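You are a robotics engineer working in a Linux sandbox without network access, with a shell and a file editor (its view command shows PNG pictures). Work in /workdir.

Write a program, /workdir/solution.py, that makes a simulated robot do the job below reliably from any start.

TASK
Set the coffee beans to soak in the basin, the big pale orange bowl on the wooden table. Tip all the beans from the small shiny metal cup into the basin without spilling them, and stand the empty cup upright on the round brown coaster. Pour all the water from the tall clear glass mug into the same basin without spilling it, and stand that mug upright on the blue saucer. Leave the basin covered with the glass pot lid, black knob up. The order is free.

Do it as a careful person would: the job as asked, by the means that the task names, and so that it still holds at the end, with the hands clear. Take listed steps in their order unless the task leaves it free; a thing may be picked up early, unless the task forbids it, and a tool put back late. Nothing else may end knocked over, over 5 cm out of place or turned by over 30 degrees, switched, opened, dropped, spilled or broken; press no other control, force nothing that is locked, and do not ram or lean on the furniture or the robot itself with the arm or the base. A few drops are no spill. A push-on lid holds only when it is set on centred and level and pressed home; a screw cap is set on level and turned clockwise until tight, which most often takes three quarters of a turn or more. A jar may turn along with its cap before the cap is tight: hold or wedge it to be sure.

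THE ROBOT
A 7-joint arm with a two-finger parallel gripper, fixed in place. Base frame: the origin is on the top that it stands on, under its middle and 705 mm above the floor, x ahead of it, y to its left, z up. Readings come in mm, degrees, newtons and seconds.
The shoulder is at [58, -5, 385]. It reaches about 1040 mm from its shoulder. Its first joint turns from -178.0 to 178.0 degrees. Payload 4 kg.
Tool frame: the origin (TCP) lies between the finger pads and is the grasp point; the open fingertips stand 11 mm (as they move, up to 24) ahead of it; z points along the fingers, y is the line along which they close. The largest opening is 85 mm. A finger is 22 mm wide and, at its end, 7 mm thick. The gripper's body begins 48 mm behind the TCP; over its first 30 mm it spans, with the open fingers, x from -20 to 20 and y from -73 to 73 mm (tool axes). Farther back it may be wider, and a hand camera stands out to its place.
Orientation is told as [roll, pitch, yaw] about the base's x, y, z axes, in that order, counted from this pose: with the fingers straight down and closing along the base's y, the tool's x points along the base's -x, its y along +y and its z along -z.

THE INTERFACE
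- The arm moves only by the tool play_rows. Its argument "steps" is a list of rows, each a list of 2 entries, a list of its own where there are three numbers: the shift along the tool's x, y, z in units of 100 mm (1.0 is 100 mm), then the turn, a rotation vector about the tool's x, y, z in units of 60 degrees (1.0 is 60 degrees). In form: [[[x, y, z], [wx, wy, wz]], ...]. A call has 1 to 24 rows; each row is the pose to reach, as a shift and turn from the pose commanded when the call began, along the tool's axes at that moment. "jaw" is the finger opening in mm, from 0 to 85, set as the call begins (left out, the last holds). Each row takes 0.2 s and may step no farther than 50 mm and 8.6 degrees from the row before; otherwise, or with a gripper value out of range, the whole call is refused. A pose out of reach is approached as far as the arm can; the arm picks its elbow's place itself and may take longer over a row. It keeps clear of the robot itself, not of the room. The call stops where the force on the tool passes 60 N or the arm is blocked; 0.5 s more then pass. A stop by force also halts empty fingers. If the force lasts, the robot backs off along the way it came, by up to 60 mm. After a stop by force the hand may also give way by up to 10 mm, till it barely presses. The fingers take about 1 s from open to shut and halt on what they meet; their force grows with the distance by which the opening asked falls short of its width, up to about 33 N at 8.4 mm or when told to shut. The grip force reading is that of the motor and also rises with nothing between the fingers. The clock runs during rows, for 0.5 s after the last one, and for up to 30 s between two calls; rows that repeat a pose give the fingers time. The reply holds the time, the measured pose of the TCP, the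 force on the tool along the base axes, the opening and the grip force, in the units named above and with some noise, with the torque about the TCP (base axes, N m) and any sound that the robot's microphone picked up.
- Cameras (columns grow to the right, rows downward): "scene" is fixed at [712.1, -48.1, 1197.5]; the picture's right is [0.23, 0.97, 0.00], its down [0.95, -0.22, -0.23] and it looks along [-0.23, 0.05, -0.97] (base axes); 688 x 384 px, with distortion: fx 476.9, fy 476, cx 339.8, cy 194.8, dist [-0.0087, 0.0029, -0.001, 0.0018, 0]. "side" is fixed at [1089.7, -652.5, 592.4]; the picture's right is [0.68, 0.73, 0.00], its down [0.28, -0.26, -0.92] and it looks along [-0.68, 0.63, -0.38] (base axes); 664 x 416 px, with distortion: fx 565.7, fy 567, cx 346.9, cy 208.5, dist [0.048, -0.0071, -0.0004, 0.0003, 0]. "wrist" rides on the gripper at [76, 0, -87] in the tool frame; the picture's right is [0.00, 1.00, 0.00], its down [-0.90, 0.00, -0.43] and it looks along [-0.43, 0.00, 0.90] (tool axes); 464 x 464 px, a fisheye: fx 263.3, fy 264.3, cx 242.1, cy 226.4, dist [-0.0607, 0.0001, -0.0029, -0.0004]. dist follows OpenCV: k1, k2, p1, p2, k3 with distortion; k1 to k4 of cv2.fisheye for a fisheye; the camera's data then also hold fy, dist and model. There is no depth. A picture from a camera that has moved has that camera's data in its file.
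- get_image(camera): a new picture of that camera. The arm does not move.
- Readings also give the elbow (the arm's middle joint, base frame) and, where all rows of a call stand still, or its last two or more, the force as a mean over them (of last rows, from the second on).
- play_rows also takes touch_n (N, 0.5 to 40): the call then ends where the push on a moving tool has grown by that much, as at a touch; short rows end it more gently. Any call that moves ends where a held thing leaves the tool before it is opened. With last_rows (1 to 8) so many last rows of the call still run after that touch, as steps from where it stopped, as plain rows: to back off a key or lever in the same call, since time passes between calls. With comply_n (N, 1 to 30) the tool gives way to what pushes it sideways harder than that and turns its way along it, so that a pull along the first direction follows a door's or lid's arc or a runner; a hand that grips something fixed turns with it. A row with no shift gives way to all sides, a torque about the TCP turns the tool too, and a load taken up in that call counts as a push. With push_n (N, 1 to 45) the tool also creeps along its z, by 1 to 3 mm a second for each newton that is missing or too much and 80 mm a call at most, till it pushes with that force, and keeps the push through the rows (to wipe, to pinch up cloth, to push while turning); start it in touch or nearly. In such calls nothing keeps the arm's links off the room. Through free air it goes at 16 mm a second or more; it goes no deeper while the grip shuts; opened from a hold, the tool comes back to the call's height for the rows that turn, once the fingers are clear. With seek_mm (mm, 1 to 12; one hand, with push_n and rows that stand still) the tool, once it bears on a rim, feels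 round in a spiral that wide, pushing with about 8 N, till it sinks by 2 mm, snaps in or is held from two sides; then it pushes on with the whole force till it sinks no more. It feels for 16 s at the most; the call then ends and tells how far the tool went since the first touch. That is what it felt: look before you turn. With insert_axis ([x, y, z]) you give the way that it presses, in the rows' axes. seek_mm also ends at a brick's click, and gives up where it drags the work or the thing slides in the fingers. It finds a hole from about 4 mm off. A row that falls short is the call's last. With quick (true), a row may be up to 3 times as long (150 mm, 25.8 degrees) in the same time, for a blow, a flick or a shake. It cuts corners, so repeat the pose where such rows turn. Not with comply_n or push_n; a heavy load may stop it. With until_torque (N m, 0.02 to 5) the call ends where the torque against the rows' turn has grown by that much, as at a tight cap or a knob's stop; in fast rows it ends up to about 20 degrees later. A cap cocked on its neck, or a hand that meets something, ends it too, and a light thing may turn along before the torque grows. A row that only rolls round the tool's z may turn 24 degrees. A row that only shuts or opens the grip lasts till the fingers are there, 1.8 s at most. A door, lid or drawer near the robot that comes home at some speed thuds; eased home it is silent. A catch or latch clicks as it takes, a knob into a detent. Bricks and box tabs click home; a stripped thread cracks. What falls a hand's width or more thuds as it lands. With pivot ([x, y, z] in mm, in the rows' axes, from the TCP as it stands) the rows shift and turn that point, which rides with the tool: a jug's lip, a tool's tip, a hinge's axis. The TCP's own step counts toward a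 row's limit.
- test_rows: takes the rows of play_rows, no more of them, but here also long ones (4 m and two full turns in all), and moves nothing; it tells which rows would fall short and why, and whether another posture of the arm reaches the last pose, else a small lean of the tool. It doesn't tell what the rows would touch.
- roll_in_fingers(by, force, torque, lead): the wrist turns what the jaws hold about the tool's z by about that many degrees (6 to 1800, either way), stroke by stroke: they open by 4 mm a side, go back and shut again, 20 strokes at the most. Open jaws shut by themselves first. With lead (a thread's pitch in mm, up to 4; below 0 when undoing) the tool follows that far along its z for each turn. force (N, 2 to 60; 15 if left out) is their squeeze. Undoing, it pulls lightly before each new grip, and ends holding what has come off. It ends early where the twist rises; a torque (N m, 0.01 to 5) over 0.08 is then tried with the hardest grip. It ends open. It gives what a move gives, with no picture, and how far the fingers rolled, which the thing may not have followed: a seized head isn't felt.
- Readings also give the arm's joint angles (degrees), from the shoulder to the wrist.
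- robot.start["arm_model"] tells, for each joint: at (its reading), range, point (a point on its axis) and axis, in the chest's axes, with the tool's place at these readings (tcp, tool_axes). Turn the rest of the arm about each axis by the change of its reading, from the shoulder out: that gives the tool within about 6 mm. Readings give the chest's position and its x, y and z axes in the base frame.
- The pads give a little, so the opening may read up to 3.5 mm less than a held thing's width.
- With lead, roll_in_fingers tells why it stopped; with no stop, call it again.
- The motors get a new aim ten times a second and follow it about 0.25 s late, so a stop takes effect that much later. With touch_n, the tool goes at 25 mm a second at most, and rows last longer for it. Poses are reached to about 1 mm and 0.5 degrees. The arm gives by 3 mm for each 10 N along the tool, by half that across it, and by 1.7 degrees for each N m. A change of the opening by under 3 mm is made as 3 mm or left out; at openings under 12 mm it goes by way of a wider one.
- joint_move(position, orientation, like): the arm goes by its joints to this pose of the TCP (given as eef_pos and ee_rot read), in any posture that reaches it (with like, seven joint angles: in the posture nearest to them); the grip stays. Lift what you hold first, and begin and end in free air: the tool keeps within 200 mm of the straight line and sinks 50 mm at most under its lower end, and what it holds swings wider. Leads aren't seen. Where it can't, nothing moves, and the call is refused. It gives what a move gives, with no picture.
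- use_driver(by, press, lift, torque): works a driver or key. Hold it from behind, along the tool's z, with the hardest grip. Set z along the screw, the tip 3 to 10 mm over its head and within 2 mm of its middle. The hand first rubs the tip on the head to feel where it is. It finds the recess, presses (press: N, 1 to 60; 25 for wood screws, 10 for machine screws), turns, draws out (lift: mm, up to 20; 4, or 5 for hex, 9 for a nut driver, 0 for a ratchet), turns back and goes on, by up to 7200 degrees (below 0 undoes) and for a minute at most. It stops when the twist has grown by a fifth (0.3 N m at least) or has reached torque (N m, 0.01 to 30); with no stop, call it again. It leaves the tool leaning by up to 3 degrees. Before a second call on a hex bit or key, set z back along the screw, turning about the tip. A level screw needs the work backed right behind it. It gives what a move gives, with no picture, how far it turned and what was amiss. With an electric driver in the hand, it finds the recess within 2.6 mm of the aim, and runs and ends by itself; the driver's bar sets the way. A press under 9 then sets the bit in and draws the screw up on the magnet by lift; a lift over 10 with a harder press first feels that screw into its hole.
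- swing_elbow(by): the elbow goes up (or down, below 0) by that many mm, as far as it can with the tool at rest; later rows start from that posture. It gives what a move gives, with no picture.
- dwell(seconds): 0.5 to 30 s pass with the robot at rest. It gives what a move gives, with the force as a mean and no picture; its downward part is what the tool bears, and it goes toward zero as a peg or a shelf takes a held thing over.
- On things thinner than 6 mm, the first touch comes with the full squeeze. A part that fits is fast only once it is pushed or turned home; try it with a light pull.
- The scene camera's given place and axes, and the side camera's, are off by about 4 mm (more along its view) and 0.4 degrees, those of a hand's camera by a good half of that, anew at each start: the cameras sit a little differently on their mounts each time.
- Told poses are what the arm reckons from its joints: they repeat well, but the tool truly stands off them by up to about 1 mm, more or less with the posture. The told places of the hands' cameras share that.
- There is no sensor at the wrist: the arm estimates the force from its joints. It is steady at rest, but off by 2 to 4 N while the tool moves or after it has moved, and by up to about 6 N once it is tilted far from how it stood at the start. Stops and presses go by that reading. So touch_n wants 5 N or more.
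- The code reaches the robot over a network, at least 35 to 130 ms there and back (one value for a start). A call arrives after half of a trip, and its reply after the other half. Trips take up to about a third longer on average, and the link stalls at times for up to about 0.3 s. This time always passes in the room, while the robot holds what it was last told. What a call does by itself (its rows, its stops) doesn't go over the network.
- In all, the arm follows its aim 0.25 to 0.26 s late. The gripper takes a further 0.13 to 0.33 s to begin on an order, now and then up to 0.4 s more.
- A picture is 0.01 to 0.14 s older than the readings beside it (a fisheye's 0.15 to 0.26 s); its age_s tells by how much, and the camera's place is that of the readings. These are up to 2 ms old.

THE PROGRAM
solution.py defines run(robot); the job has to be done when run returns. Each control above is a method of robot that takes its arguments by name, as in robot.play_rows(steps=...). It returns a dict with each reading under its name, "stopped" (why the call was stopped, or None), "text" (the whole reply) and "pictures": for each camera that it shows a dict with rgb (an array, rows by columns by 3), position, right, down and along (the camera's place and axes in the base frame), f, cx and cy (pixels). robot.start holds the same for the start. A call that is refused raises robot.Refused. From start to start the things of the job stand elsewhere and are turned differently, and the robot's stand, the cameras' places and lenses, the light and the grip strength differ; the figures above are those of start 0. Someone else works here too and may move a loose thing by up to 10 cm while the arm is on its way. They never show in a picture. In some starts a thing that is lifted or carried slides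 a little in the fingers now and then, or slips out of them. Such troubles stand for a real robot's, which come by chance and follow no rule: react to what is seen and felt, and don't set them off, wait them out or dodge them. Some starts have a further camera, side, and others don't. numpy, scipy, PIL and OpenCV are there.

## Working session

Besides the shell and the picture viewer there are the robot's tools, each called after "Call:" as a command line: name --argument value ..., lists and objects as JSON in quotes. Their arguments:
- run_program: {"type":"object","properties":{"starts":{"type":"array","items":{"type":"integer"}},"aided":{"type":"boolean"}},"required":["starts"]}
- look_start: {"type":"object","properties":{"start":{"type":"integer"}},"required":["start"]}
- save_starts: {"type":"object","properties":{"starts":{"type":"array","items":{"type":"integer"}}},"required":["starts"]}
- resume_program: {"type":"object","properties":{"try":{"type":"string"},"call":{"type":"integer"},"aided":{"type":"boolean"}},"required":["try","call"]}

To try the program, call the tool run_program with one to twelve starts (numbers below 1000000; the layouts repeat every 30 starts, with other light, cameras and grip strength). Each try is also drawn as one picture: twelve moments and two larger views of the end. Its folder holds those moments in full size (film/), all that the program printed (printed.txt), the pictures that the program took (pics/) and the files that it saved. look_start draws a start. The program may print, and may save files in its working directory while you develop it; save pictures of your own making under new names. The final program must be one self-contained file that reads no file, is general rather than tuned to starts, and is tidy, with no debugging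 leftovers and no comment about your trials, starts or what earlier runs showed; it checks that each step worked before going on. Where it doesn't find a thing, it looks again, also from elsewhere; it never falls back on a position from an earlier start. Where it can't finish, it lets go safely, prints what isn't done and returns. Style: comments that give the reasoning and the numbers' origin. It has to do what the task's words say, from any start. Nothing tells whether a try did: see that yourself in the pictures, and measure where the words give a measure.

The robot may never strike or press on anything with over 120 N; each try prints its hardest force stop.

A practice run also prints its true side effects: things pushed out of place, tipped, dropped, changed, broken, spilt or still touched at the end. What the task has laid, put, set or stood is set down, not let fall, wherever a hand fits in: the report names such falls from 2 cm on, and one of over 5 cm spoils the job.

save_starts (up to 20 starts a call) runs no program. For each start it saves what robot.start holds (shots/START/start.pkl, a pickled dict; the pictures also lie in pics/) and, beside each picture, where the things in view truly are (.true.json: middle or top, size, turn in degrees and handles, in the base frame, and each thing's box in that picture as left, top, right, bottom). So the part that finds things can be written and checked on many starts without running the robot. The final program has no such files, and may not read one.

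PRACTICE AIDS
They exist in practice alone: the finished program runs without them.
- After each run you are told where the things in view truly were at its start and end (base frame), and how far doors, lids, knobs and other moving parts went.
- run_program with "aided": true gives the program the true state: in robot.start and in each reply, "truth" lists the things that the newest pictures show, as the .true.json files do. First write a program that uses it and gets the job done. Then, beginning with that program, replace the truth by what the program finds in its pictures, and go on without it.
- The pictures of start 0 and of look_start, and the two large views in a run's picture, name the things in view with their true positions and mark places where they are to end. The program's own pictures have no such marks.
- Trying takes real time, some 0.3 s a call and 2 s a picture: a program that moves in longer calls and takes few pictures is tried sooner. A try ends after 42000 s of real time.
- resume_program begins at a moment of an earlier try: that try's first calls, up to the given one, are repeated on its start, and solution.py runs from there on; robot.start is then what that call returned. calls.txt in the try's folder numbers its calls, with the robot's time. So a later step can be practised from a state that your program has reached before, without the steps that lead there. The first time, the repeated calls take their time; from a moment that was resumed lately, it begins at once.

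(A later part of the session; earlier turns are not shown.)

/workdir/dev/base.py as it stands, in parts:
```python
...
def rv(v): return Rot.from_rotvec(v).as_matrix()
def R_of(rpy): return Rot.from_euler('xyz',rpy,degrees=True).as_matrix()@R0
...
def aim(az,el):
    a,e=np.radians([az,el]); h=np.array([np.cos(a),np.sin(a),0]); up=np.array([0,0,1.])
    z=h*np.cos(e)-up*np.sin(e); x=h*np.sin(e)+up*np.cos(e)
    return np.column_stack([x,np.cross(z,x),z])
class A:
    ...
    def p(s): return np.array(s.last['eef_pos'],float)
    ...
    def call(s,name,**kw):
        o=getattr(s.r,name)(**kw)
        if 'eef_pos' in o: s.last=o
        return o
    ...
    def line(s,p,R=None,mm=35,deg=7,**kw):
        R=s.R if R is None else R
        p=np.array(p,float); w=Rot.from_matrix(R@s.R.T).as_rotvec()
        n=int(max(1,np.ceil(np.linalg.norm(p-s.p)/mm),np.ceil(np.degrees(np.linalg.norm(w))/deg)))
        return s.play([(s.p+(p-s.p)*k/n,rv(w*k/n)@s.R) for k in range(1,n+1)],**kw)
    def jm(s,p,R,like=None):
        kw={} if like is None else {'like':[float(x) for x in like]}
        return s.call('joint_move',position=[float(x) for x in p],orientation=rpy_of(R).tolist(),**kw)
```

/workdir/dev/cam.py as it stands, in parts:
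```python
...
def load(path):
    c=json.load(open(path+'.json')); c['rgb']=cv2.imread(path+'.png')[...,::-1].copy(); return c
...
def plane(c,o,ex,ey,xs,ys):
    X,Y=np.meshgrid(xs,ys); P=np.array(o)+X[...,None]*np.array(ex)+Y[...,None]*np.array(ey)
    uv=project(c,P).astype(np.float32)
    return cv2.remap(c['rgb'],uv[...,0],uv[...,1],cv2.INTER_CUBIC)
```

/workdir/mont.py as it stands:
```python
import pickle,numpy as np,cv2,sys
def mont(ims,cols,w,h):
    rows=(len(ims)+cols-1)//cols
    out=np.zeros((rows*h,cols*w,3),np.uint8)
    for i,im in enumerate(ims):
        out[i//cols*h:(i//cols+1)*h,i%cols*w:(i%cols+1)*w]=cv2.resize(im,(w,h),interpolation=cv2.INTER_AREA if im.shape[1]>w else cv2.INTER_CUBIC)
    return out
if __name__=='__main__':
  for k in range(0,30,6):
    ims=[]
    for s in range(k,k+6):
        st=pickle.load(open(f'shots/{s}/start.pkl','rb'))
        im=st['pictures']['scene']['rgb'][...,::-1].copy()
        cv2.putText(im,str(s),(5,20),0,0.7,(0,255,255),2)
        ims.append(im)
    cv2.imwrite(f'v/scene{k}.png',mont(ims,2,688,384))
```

View /workdir/v/t.png

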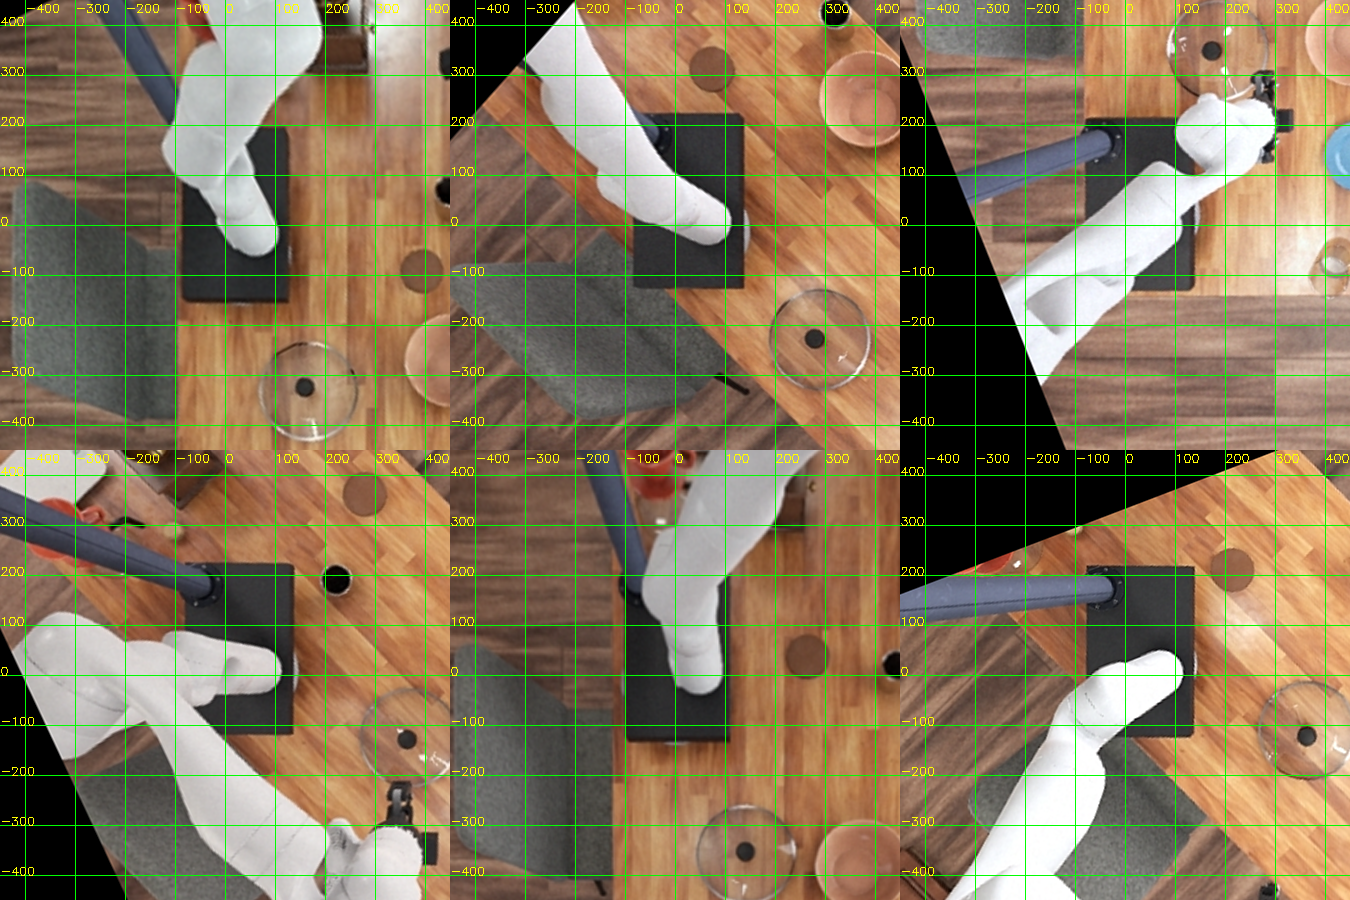

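```bash
cd /workdir; cat > dev/kin.py <<'E'
import numpy as np
from scipy.spatial.transform import Rotation as Rot
def skew(a): return np.array([[0,-a[2],a[1]],[a[2],0,-a[0]],[-a[1],a[0],0]])
class Kin:
    def __init__(s,start):
        m=start['arm_model']; C=np.array(start['chest axes']).T; c=np.array(start['chest position'])
        s.at=np.radians(m['at']); s.lim=np.radians(m['range'])
        s.pt=np.array(m['point'])@C.T+c; ax=np.array(m['axis'])@C.T; s.ax=ax/np.linalg.norm(ax,axis=1)[:,None]
        s.tcp=C@m['tcp']+c; s.R=Rot.from_matrix(C@np.array(m['tool_axes']).T).as_matrix()
        s.K=[skew(a) for a in s.ax]
    def fk(s,q):
        n=len(q); R=np.tile(np.eye(3),(n,1,1)); t=np.zeros((n,3)); P=np.empty((n,7,3)); A=np.empty((n,7,3))
        d=q-s.at
        for i in range(7):
            P[:,i]=R@s.pt[i]+t; A[:,i]=R@s.ax[i]; K=s.K[i]
            R=R@(np.eye(3)+np.sin(d[:,i,None,None])*K+(1-np.cos(d[:,i,None,None]))*(K@K))
            t=P[:,i]-R@s.pt[i]
        return R@s.tcp+t,R@s.R,P,A
    def step(s,q,p,R,w=None,null=None,lam=0.01):
        pc,Rc,P,A=s.fk(q)
        J=np.concatenate([np.cross(A,pc[:,None]-P)/1000,A*0.3],2).transpose(0,2,1)
        e=np.concatenate([(p-pc)/1000,0.3*Rot.from_matrix(R@Rc.transpose(0,2,1)).as_rotvec()],1)
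        W=np.ones(7) if w is None else w
        JW=J*W; G=np.linalg.inv(JW@J.transpose(0,2,1)+lam**2*np.eye(6)); Jp=JW.transpose(0,2,1)@G
        dq=(Jp@e[...,None])[...,0]
        if null is not None:
            z=null(q); dq+=z-(Jp@(J@z[...,None]))[...,0]
        return np.clip(q+dq,s.lim[:,0],s.lim[:,1]),np.linalg.norm(e,axis=1)*1000
E
cat > t.py <<'E'
import sys; sys.path.insert(0,'dev')
from base import *; from kin import *
k=Kin(pickle.load(open('shots/0/start.pkl','rb')))
Q=[[-7.5, 41.1, 27.2, 63.5, -17.9, 79.4, 12.2],[-26.5, 71.4, 27.3, 3.2, -25.6, 75.6, -2.2],[-10.7, 62.2, 24.5, 67.2, -34.2, -34.6, 6.4],[-40.9, 63.9, 7.9, 58.5, 81.3, -88.7, -58.2],[-42.4, 64.5, 4.2, 57.9, 83.2, -87.4, -147.7],[7.0, 32.3, 52.3, 84.1, 154.3, -76.1, -162.9],[-4.9, 27.3, 78.4, 127.8, 144.7, -51.9, -134.7]]
Q=np.radians(Q); p,R,_,_=k.fk(Q); print(p)
for i in range(len(Q)-1):
    q=Q[i:i+1]; w=Rot.from_matrix(R[i+1]@R[i].T).as_rotvec()
    for t in np.linspace(0,1,200): q,e=k.step(q,p[i]+(p[i+1]-p[i])*t,(rv(w*t)@R[i])[None])
    print(np.degrees(q[0]),np.degrees(Q[i+1]),e)
E
python3 t.py
```

```text
[[ 599.8 -199.8  329.9]
 [ 819.8 -399.6  331.3]
 [ 860.4 -440.   401.2]
 [ 759.7 -249.3  399.7]
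 [ 761.2 -249.7  400.1]
 [ 499.6 -200.2  350.7]
 [ 199.5 -265.2  249.4]]
[-25.9  70.5  28.7   5.6 -27.   74.4  -1.5] [-26.5  71.4  27.3   3.2 -25.6  75.6  -2.2] [1.8]
[ -8.3  63.1  29.9  67.3 -34.2 -32.8   1.8] [-10.7  62.2  24.5  67.2 -34.2 -34.6   6.4] [1.7]
[-40.8  63.9   8.1  58.5  81.1 -88.8 -58.2] [-40.9  63.9   7.9  58.5  81.3 -88.7 -58.2] [2.4]
[ -42.3   64.5    4.4   57.9   83.1  -87.5 -147.7] [ -42.4   64.5    4.2   57.9   83.2  -87.4 -147.7] [2.4]
[   0.6   29.3   40.3   83.9  160.9  -73.7 -168.7] [   7.    32.3   52.3   84.1  154.3  -76.1 -162.9] [2.8]
[ -12.2   19.9   64.   127.7  154.4  -46.1 -147. ] [  -4.9   27.3   78.4  127.8  144.7  -51.9 -134.7] [1.8]
```

```bash
cd /workdir; cat >> dev/base.py <<'E'
CAM=np.array([76,0,-87.])
def view(target,az,el,d):
    """tool pose whose camera looks at target from distance d, along azimuth az, pitched down by el"""
    R=aim(az,el-25.5); al=R@np.array([-0.43,0,0.903])
    return np.array(target)-al*d-R@CAM,R
def truth(o):
    T={}
    for t in o['truth']:
        n={'cup of coffee beans':'cup','popcorn bowl':'bowl','cork coaster':'coaster','glass mug':'mug','saucer':'saucer','glass pot lid':'lid'}.get(t['name'],t['name'])
        c=np.array(t['centre'])
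        if n=='mug':
            y=np.radians(t['yaw']); c=c-19.5*np.array([np.cos(y),np.sin(y),0])
        T[n]=np.array([c[0],c[1],t['yaw']])
    return T
E
cat > solution.py <<'E'
import sys,os; sys.path.insert(0,'/workdir/dev')
from base import *
def run(robot):
    a=A(robot); T=truth(robot.start); print(T)
    def shot(n):
        a.call('dwell',seconds=0.5); a.call('get_image',camera='wrist'); print(n,a.p,a.last['joint angles'])
    m=T['mug']
    a.jm([550,0,350],aim(0,60),like=[0,20,0,100,0,30,0])
    a.line(*view([*m[:2],75],m[2]-90,90,330)); shot('mug top')
    a.line(*view([*m[:2],75],m[2]-90,65,260)); shot('mug 65')
    a.line(*view([*m[:2],75],m[2]-90,45,230)); shot('mug 45')
    R=aim(m[2]-90,15); a.line(np.array([*m[:2],130])-R[:,2]*70,R); shot('mug pre')
    a.line(a.p+[0,0,200])
    for n,z in [('cup',50),('bowl',60),('lid',30),('saucer',10),('coaster',5)]:
        c=T[n]; az=np.degrees(np.arctan2(c[1],c[0]-60))
        a.jm(*view([*c[:2],z],az,90,330),like=[-az,20,0,100,0,30,0]); shot(n)
E
```

```text
(no output)
```

Call:
run_program --starts '[2]' --aided true

```text
start 2: the program crashed; ended at 34 s after 21 calls; force stops 0; side effects: none; picture: runs/005_start2/film.png
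truly, at the start (base frame, mm): cup of coffee beans middle [305.0, 431.0, 35.0], turned -24.0 degrees; popcorn bowl middle [371.0, 251.0, 43.0], turned 38.0 degrees; cork coaster middle [29.0, 344.0, 3.0], turned -101.0 degrees; glass mug middle [542.0, 78.0, 75.0], turned 70.0 degrees; saucer middle [687.0, -129.0, 8.0], turned -6.0 degrees; glass pot lid middle [260.0, -230.0, 28.0], turned -98.0 degrees
truly, at the end (base frame, mm): cup of coffee beans middle [305.0, 431.0, 35.0], turned -24.0 degrees; popcorn bowl middle [371.0, 251.0, 43.0], turned 38.0 degrees; cork coaster middle [29.0, 344.0, 3.0], turned -101.0 degrees; glass mug middle [542.0, 78.0, 75.0], turned 70.0 degrees; saucer middle [687.0, -129.0, 8.0], turned -6.0 degrees; glass pot lid middle [260.0, -230.0, 28.0], turned -98.0 degrees
{'cup': array([305., 431., -24.]), 'bowl': array([371., 251.,  38.]), 'coaster': array([  29.,  344., -101.]), 'mug': array([535.3,  59.7,  70. ]), 'saucer': array([ 687., -129.,   -6.]), 'lid': array([ 260., -230.,  -98.])}
mug top [506.2  71.1 294.8] [41.4, 16.3, 26.9, 118.5, 16.9, 27.2, -50.3]
mug 65 [449.4  91.2 196.3] [14.0, 51.4, -45.4, 144.6, 109.1, 83.8, -173.0]
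mug 45 [446.4  92.8 180.2] [10.2, 75.3, -61.7, 145.1, 109.3, 117.5, -175.4]
mug pre [448.1  92.7 179.8] [9.9, 75.2, -61.6, 145.0, 109.7, 117.3, -175.0]
cup [289.9 403.8 268.4] [28.6, 23.0, -40.7, 120.5, 47.2, 22.1, -44.4]
bowl [346.6 231.3 278.4] [-0.3, 8.6, -42.9, 135.2, 28.2, 14.3, -27.8]
Traceback (most recent call last):
  File "solution.py", line 16, in run
    a.jm(*view([*c[:2],z],az,90,330),like=[-az,20,0,100,0,30,0]); shot(n)
    ~~~~^^^^^^^^^^^^^^^^^^^^^^^^^^^^^^^^^^^^^^^^^^^^^^^^^^^^^^^^
  File "/workdir/dev/base.py", line 37, in jm
    return s.call('joint_move',position=[float(x) for x in p],orientation=rpy_of(R).tolist(),**kw)
           ~~~~~~^^^^^^^^^^^^^^^^^^^^^^^^^^^^^^^^^^^^^^^^^^^^^^^^^^^^^^^^^^^^^^^^^^^^^^^^^^^^^^^^^
  File "/workdir/dev/base.py", line 20, in call
    o=getattr(s.r,name)(**kw)
Refused: it found no way there; nothing moved
```

```bash
cd /workdir; cat > vw.py <<'E'
import sys,glob,cv2
from mont import mont
d=sys.argv[1]; pat=sys.argv[2] if len(sys.argv)>2 else 'wrist'
fs=sorted(glob.glob(f'runs/{d}*/pics/*_{pat}.png'))
if len(sys.argv)>3: fs=eval('fs['+sys.argv[3]+']') if ':' in sys.argv[3] else [fs[int(i)] for i in sys.argv[3].split(',')]
ims=[]
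for f in fs:
    im=cv2.imread(f); cv2.putText(im,f.split('/')[-1][:3],(3,18),0,.6,(0,255,255),2); ims.append(im)
h,w=ims[0].shape[:2]; cols=int(sys.argv[4]) if len(sys.argv)>4 else (3 if w<500 else 2); sc=min(1392/(cols*w),2)
cv2.imwrite('v/t.png',mont(ims,cols,int(w*sc),int(h*sc)))
E
python3 vw.py 005 wrist 1:
```

```text
(no output)
```

View /workdir/v/t.png

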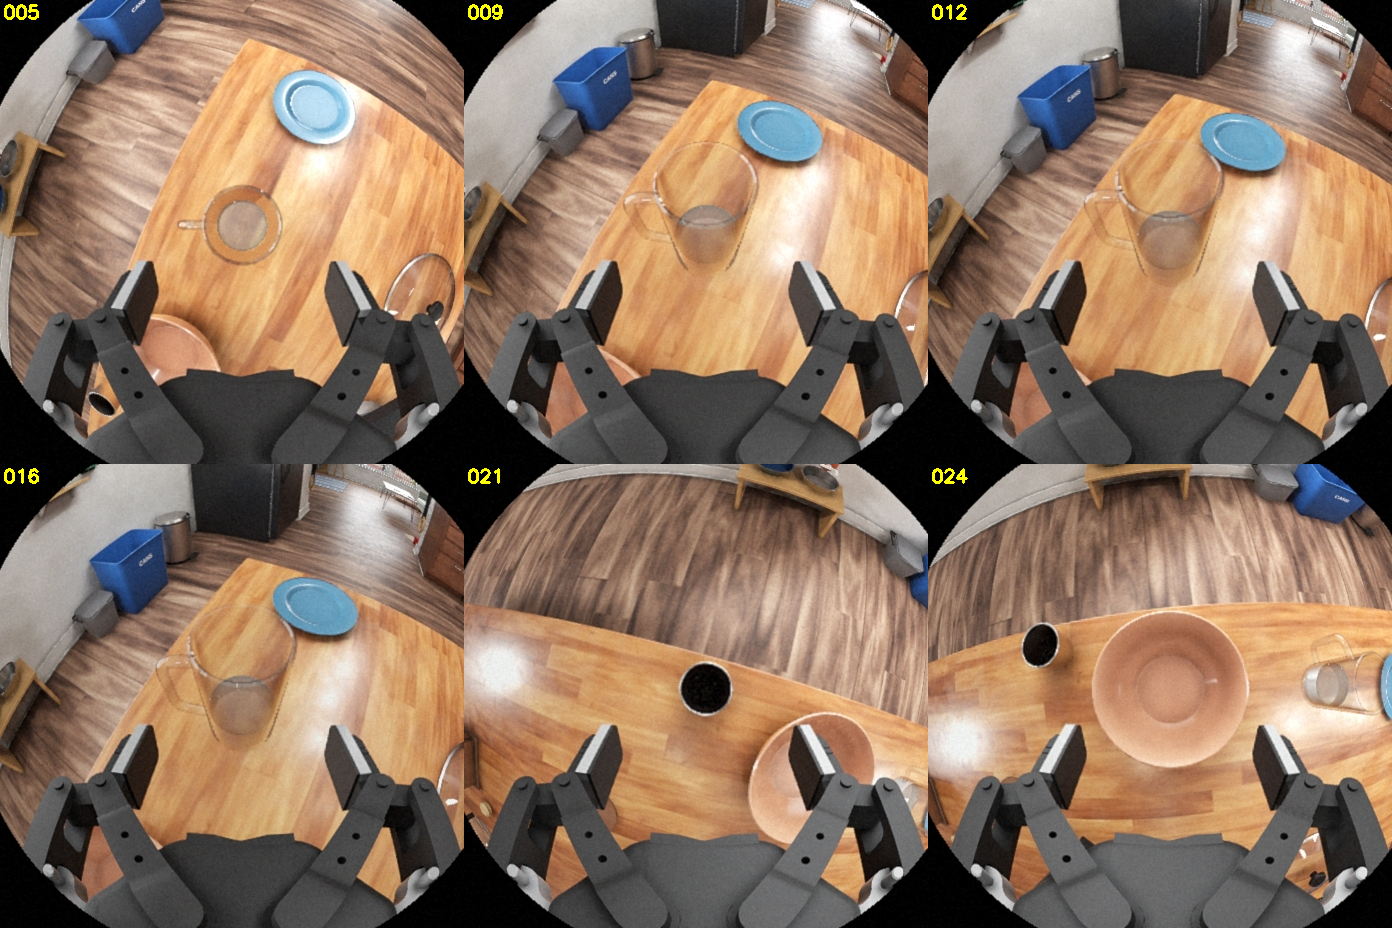

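```bash
cd /workdir; cat > t.py <<'E'
import sys; sys.path.insert(0,'dev')
from base import *; from cam import *; from mont import mont
ims=[]
def grid(im,xs,ys,st=20):
    im=im[...,::-1].copy(); d=xs[1]-xs[0]
    for x in range(-200,200,st):
        u=int((x-xs[0])/d); cv2.line(im,(u,0),(u,8),(0,255,0),1); cv2.putText(im,str(x),(u,20),0,.35,(0,255,255),1)
        v=int((ys[0]-x)/d); cv2.line(im,(0,v),(8,v),(0,255,0),1); cv2.putText(im,str(x),(10,v),0,.35,(0,255,255),1)
        for y in range(-200,200,st): cv2.circle(im,(u,int((ys[0]-y)/d)),1,(0,255,0),-1)
    return im
y=np.radians(70);e=np.array([np.cos(y),np.sin(y),0])
xs=np.arange(-70,110,.4);ys=np.arange(170,-10,-.4)
for f in ['runs/005_start2/pics/016_wrist','runs/005_start2/pics/024_wrist']:
    ims.append(grid(plane(load(f),[535.3,59.7,0],e,[0,0,1],xs,ys),xs,ys))
ys2=np.arange(90,-90,-.4)
ims.append(grid(plane(load('runs/005_start2/pics/005_wrist'),[535.3,59.7,150],e,[-e[1],e[0],0],xs,ys2),xs,ys2))
import glob
out=[]
for s in range(40):
    c=load(f'shots/{s}/pics/000_side')
    for t in json.load(open(f'shots/{s}/pics/000_side.true.json'))['things']:
        if t['name']=='glass mug':
            y=np.radians(t['yaw']);e=np.array([np.cos(y),np.sin(y),0]);o=np.array(t['centre'])-19.5*e;o[2]=0
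            v=o+[0,0,80]-c['position'];d=np.linalg.norm(v)
            out.append((d/c['f']/abs(v@[-e[1],e[0],0]/d),s,o,e))
out.sort(key=lambda a:a[0])
for _,s,o,e in out[:3]:
    ims.append(grid(plane(load(f'shots/{s}/pics/000_side'),o,e,[0,0,1],xs,ys),xs,ys))
cv2.imwrite('v/t.png',mont(ims,3,450,450))
E
python3 t.py
```

```text
(no output)
```

View /workdir/v/t.png

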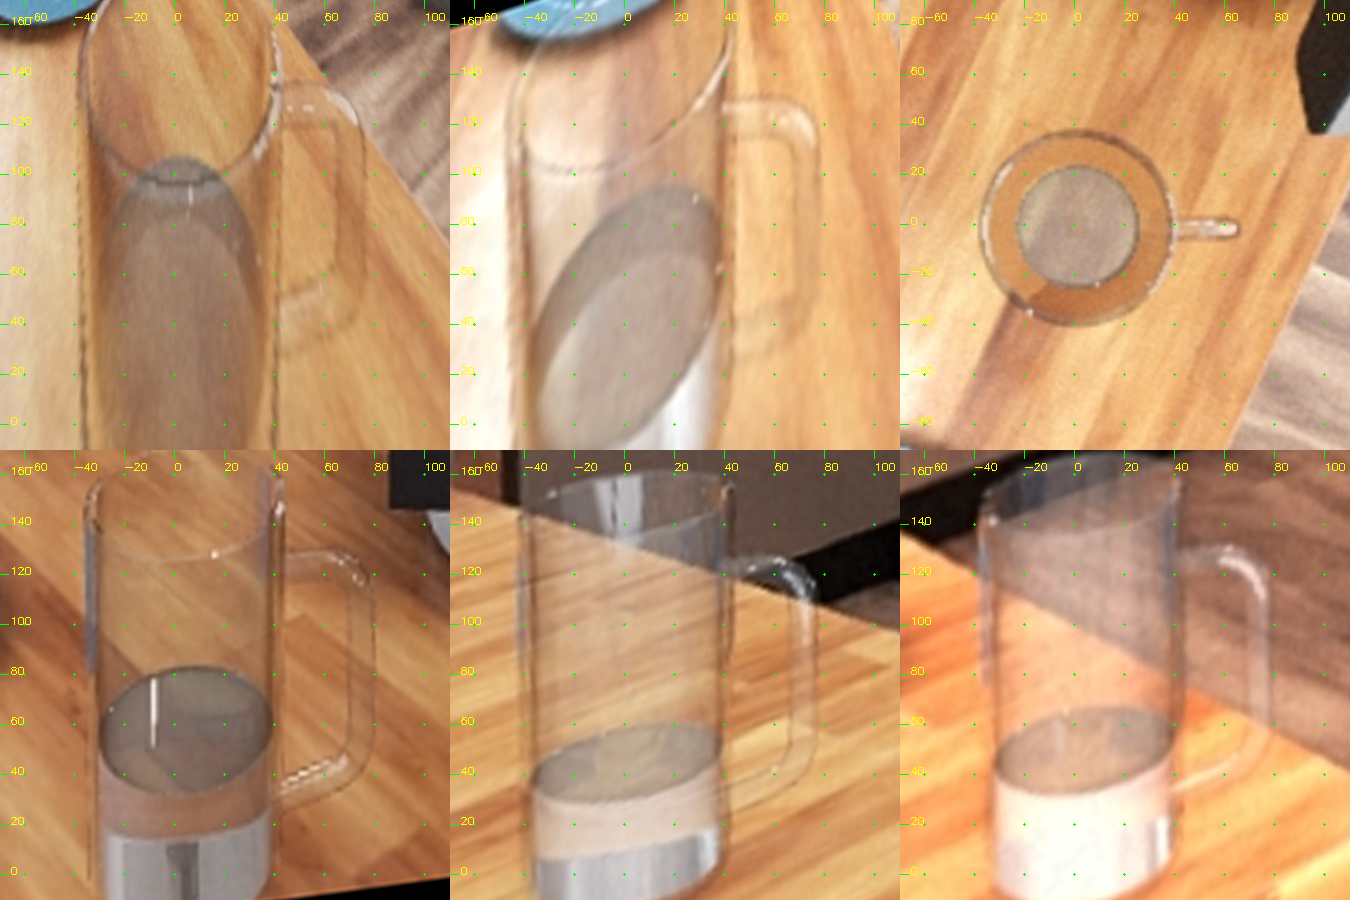

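```bash
cd /workdir; cat > t.py <<'E'
import sys; sys.path.insert(0,'dev')
from base import *; from cam import *; from mont import mont
ims=[]
for s in [30,1,35,29,27,34,25,23,24]:
    c=load(f'shots/{s}/pics/000_scene')
    xs=np.arange(-400,1100,3.33);ys=np.arange(1000,-500,-3.33)
    im=plane(c,[0,0,0],[1,0,0],[0,1,0],xs,ys)[...,::-1].copy()
    for x in range(-400,1100,200): 
        cv2.putText(im,str(x),(int((x+400)/3.33),12),0,.4,(0,255,255),1)
        cv2.putText(im,str(x),(0,int((1000-x)/3.33)),0,.4,(0,255,255),1)
        for y in range(-400,1100,200): cv2.circle(im,(int((x+400)/3.33),int((1000-y)/3.33)),1,(0,255,0),-1)
    ims.append(im)
cv2.imwrite('v/t.png',mont(ims,3,400,400))
E
python3 t.py
```

```text
(no output)
```

View /workdir/v/t.png

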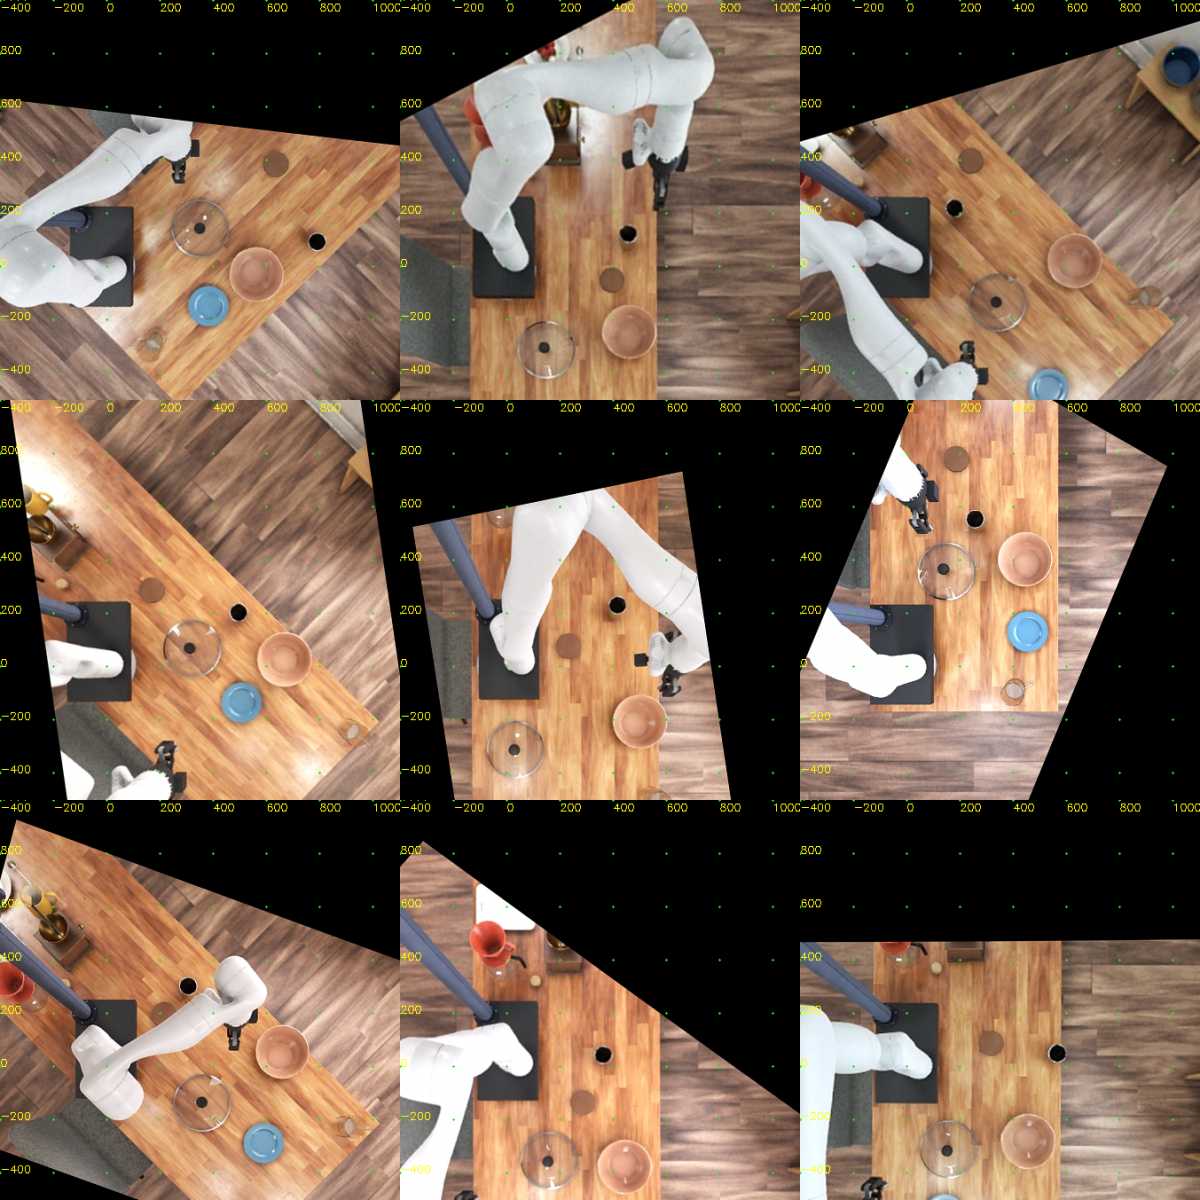

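```bash
cd /workdir; cat > t.py <<'E'
import sys; sys.path.insert(0,'dev')
from base import *; from cam import *; from mont import mont
ims=[];allim=[]
for s in range(40):
    st=pickle.load(open(f'shots/{s}/start.pkl','rb')); c=st['pictures']['wrist']; R=R_of(st['ee_rot']);p=np.array(st['eef_pos'])
    if s<8: print(s,R.T@(c['position']-p),(R.T@np.array([c['right'],c['down'],c['along']]).T).T.round(3).tolist(),c['cx'],c['cy'],c['fy'],c['dist'].tolist())
    xs=np.arange(-70,70,.2);ys=np.arange(25,-35,-.2)
    im=plane(c,p+R@[11,0,0],R[:,1],R[:,2],xs,ys)[...,::-1].copy()
    allim.append(c['rgb'])
    for y in (-42.6,42.6): cv2.line(im,(int((y+70)/.2),0),(int((y+70)/.2),40),(0,255,0),1);cv2.line(im,(int((y+70)/.2),150),(int((y+70)/.2),170),(0,255,0),1)
    if s<6: ims.append(im)
cv2.imwrite('v/t.png',mont(ims,2,700,300))
E
python3 t.py
```

```text
0 [ 76.4   0.2 -88.6] [[-0.001, 1.0, 0.001], [-0.903, -0.0, -0.43], [-0.43, -0.001, 0.903]] 242.1 226.4 264.3 [-0.0607, 0.0001, -0.0029, -0.0004]
1 [ 75.3   1.  -88.7] [[-0.0, 1.0, 0.001], [-0.903, -0.0, -0.431], [-0.431, -0.001, 0.903]] 242.1 226.4 264.3 [-0.0607, 0.0001, -0.0029, -0.0004]
2 [ 76.3   0.4 -88.6] [[0.0, 1.0, 0.001], [-0.902, 0.0, -0.431], [-0.431, -0.001, 0.902]] 242.1 226.4 264.3 [-0.0607, 0.0001, -0.0029, -0.0004]
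3 [ 76.    0.7 -88.5] [[-0.0, 1.0, -0.001], [-0.903, -0.001, -0.431], [-0.431, 0.001, 0.903]] 242.1 226.4 264.3 [-0.0607, 0.0001, -0.0029, -0.0004]
4 [ 76.5  -0.1 -88.6] [[-0.001, 1.0, -0.0], [-0.904, -0.001, -0.428], [-0.428, 0.0, 0.904]] 242.1 226.4 264.3 [-0.0607, 0.0001, -0.0029, -0.0004]
5 [ 75.   -0.1 -88.6] [[0.0, 1.0, -0.0], [-0.903, 0.0, -0.43], [-0.43, 0.0, 0.903]] 242.1 226.4 264.3 [-0.0607, 0.0001, -0.0029, -0.0004]
6 [ 76.7  -0.2 -88.6] [[-0.001, 1.0, 0.002], [-0.902, 0.0, -0.431], [-0.431, -0.002, 0.902]] 242.1 226.4 264.3 [-0.0607, 0.0001, -0.0029, -0.0004]
7 [ 75.1   0.2 -88.3] [[0.0, 1.0, -0.001], [-0.903, -0.0, -0.43], [-0.43, 0.001, 0.903]] 242.1 226.4 264.3 [-0.0607, 0.0001, -0.0029, -0.0004]
```

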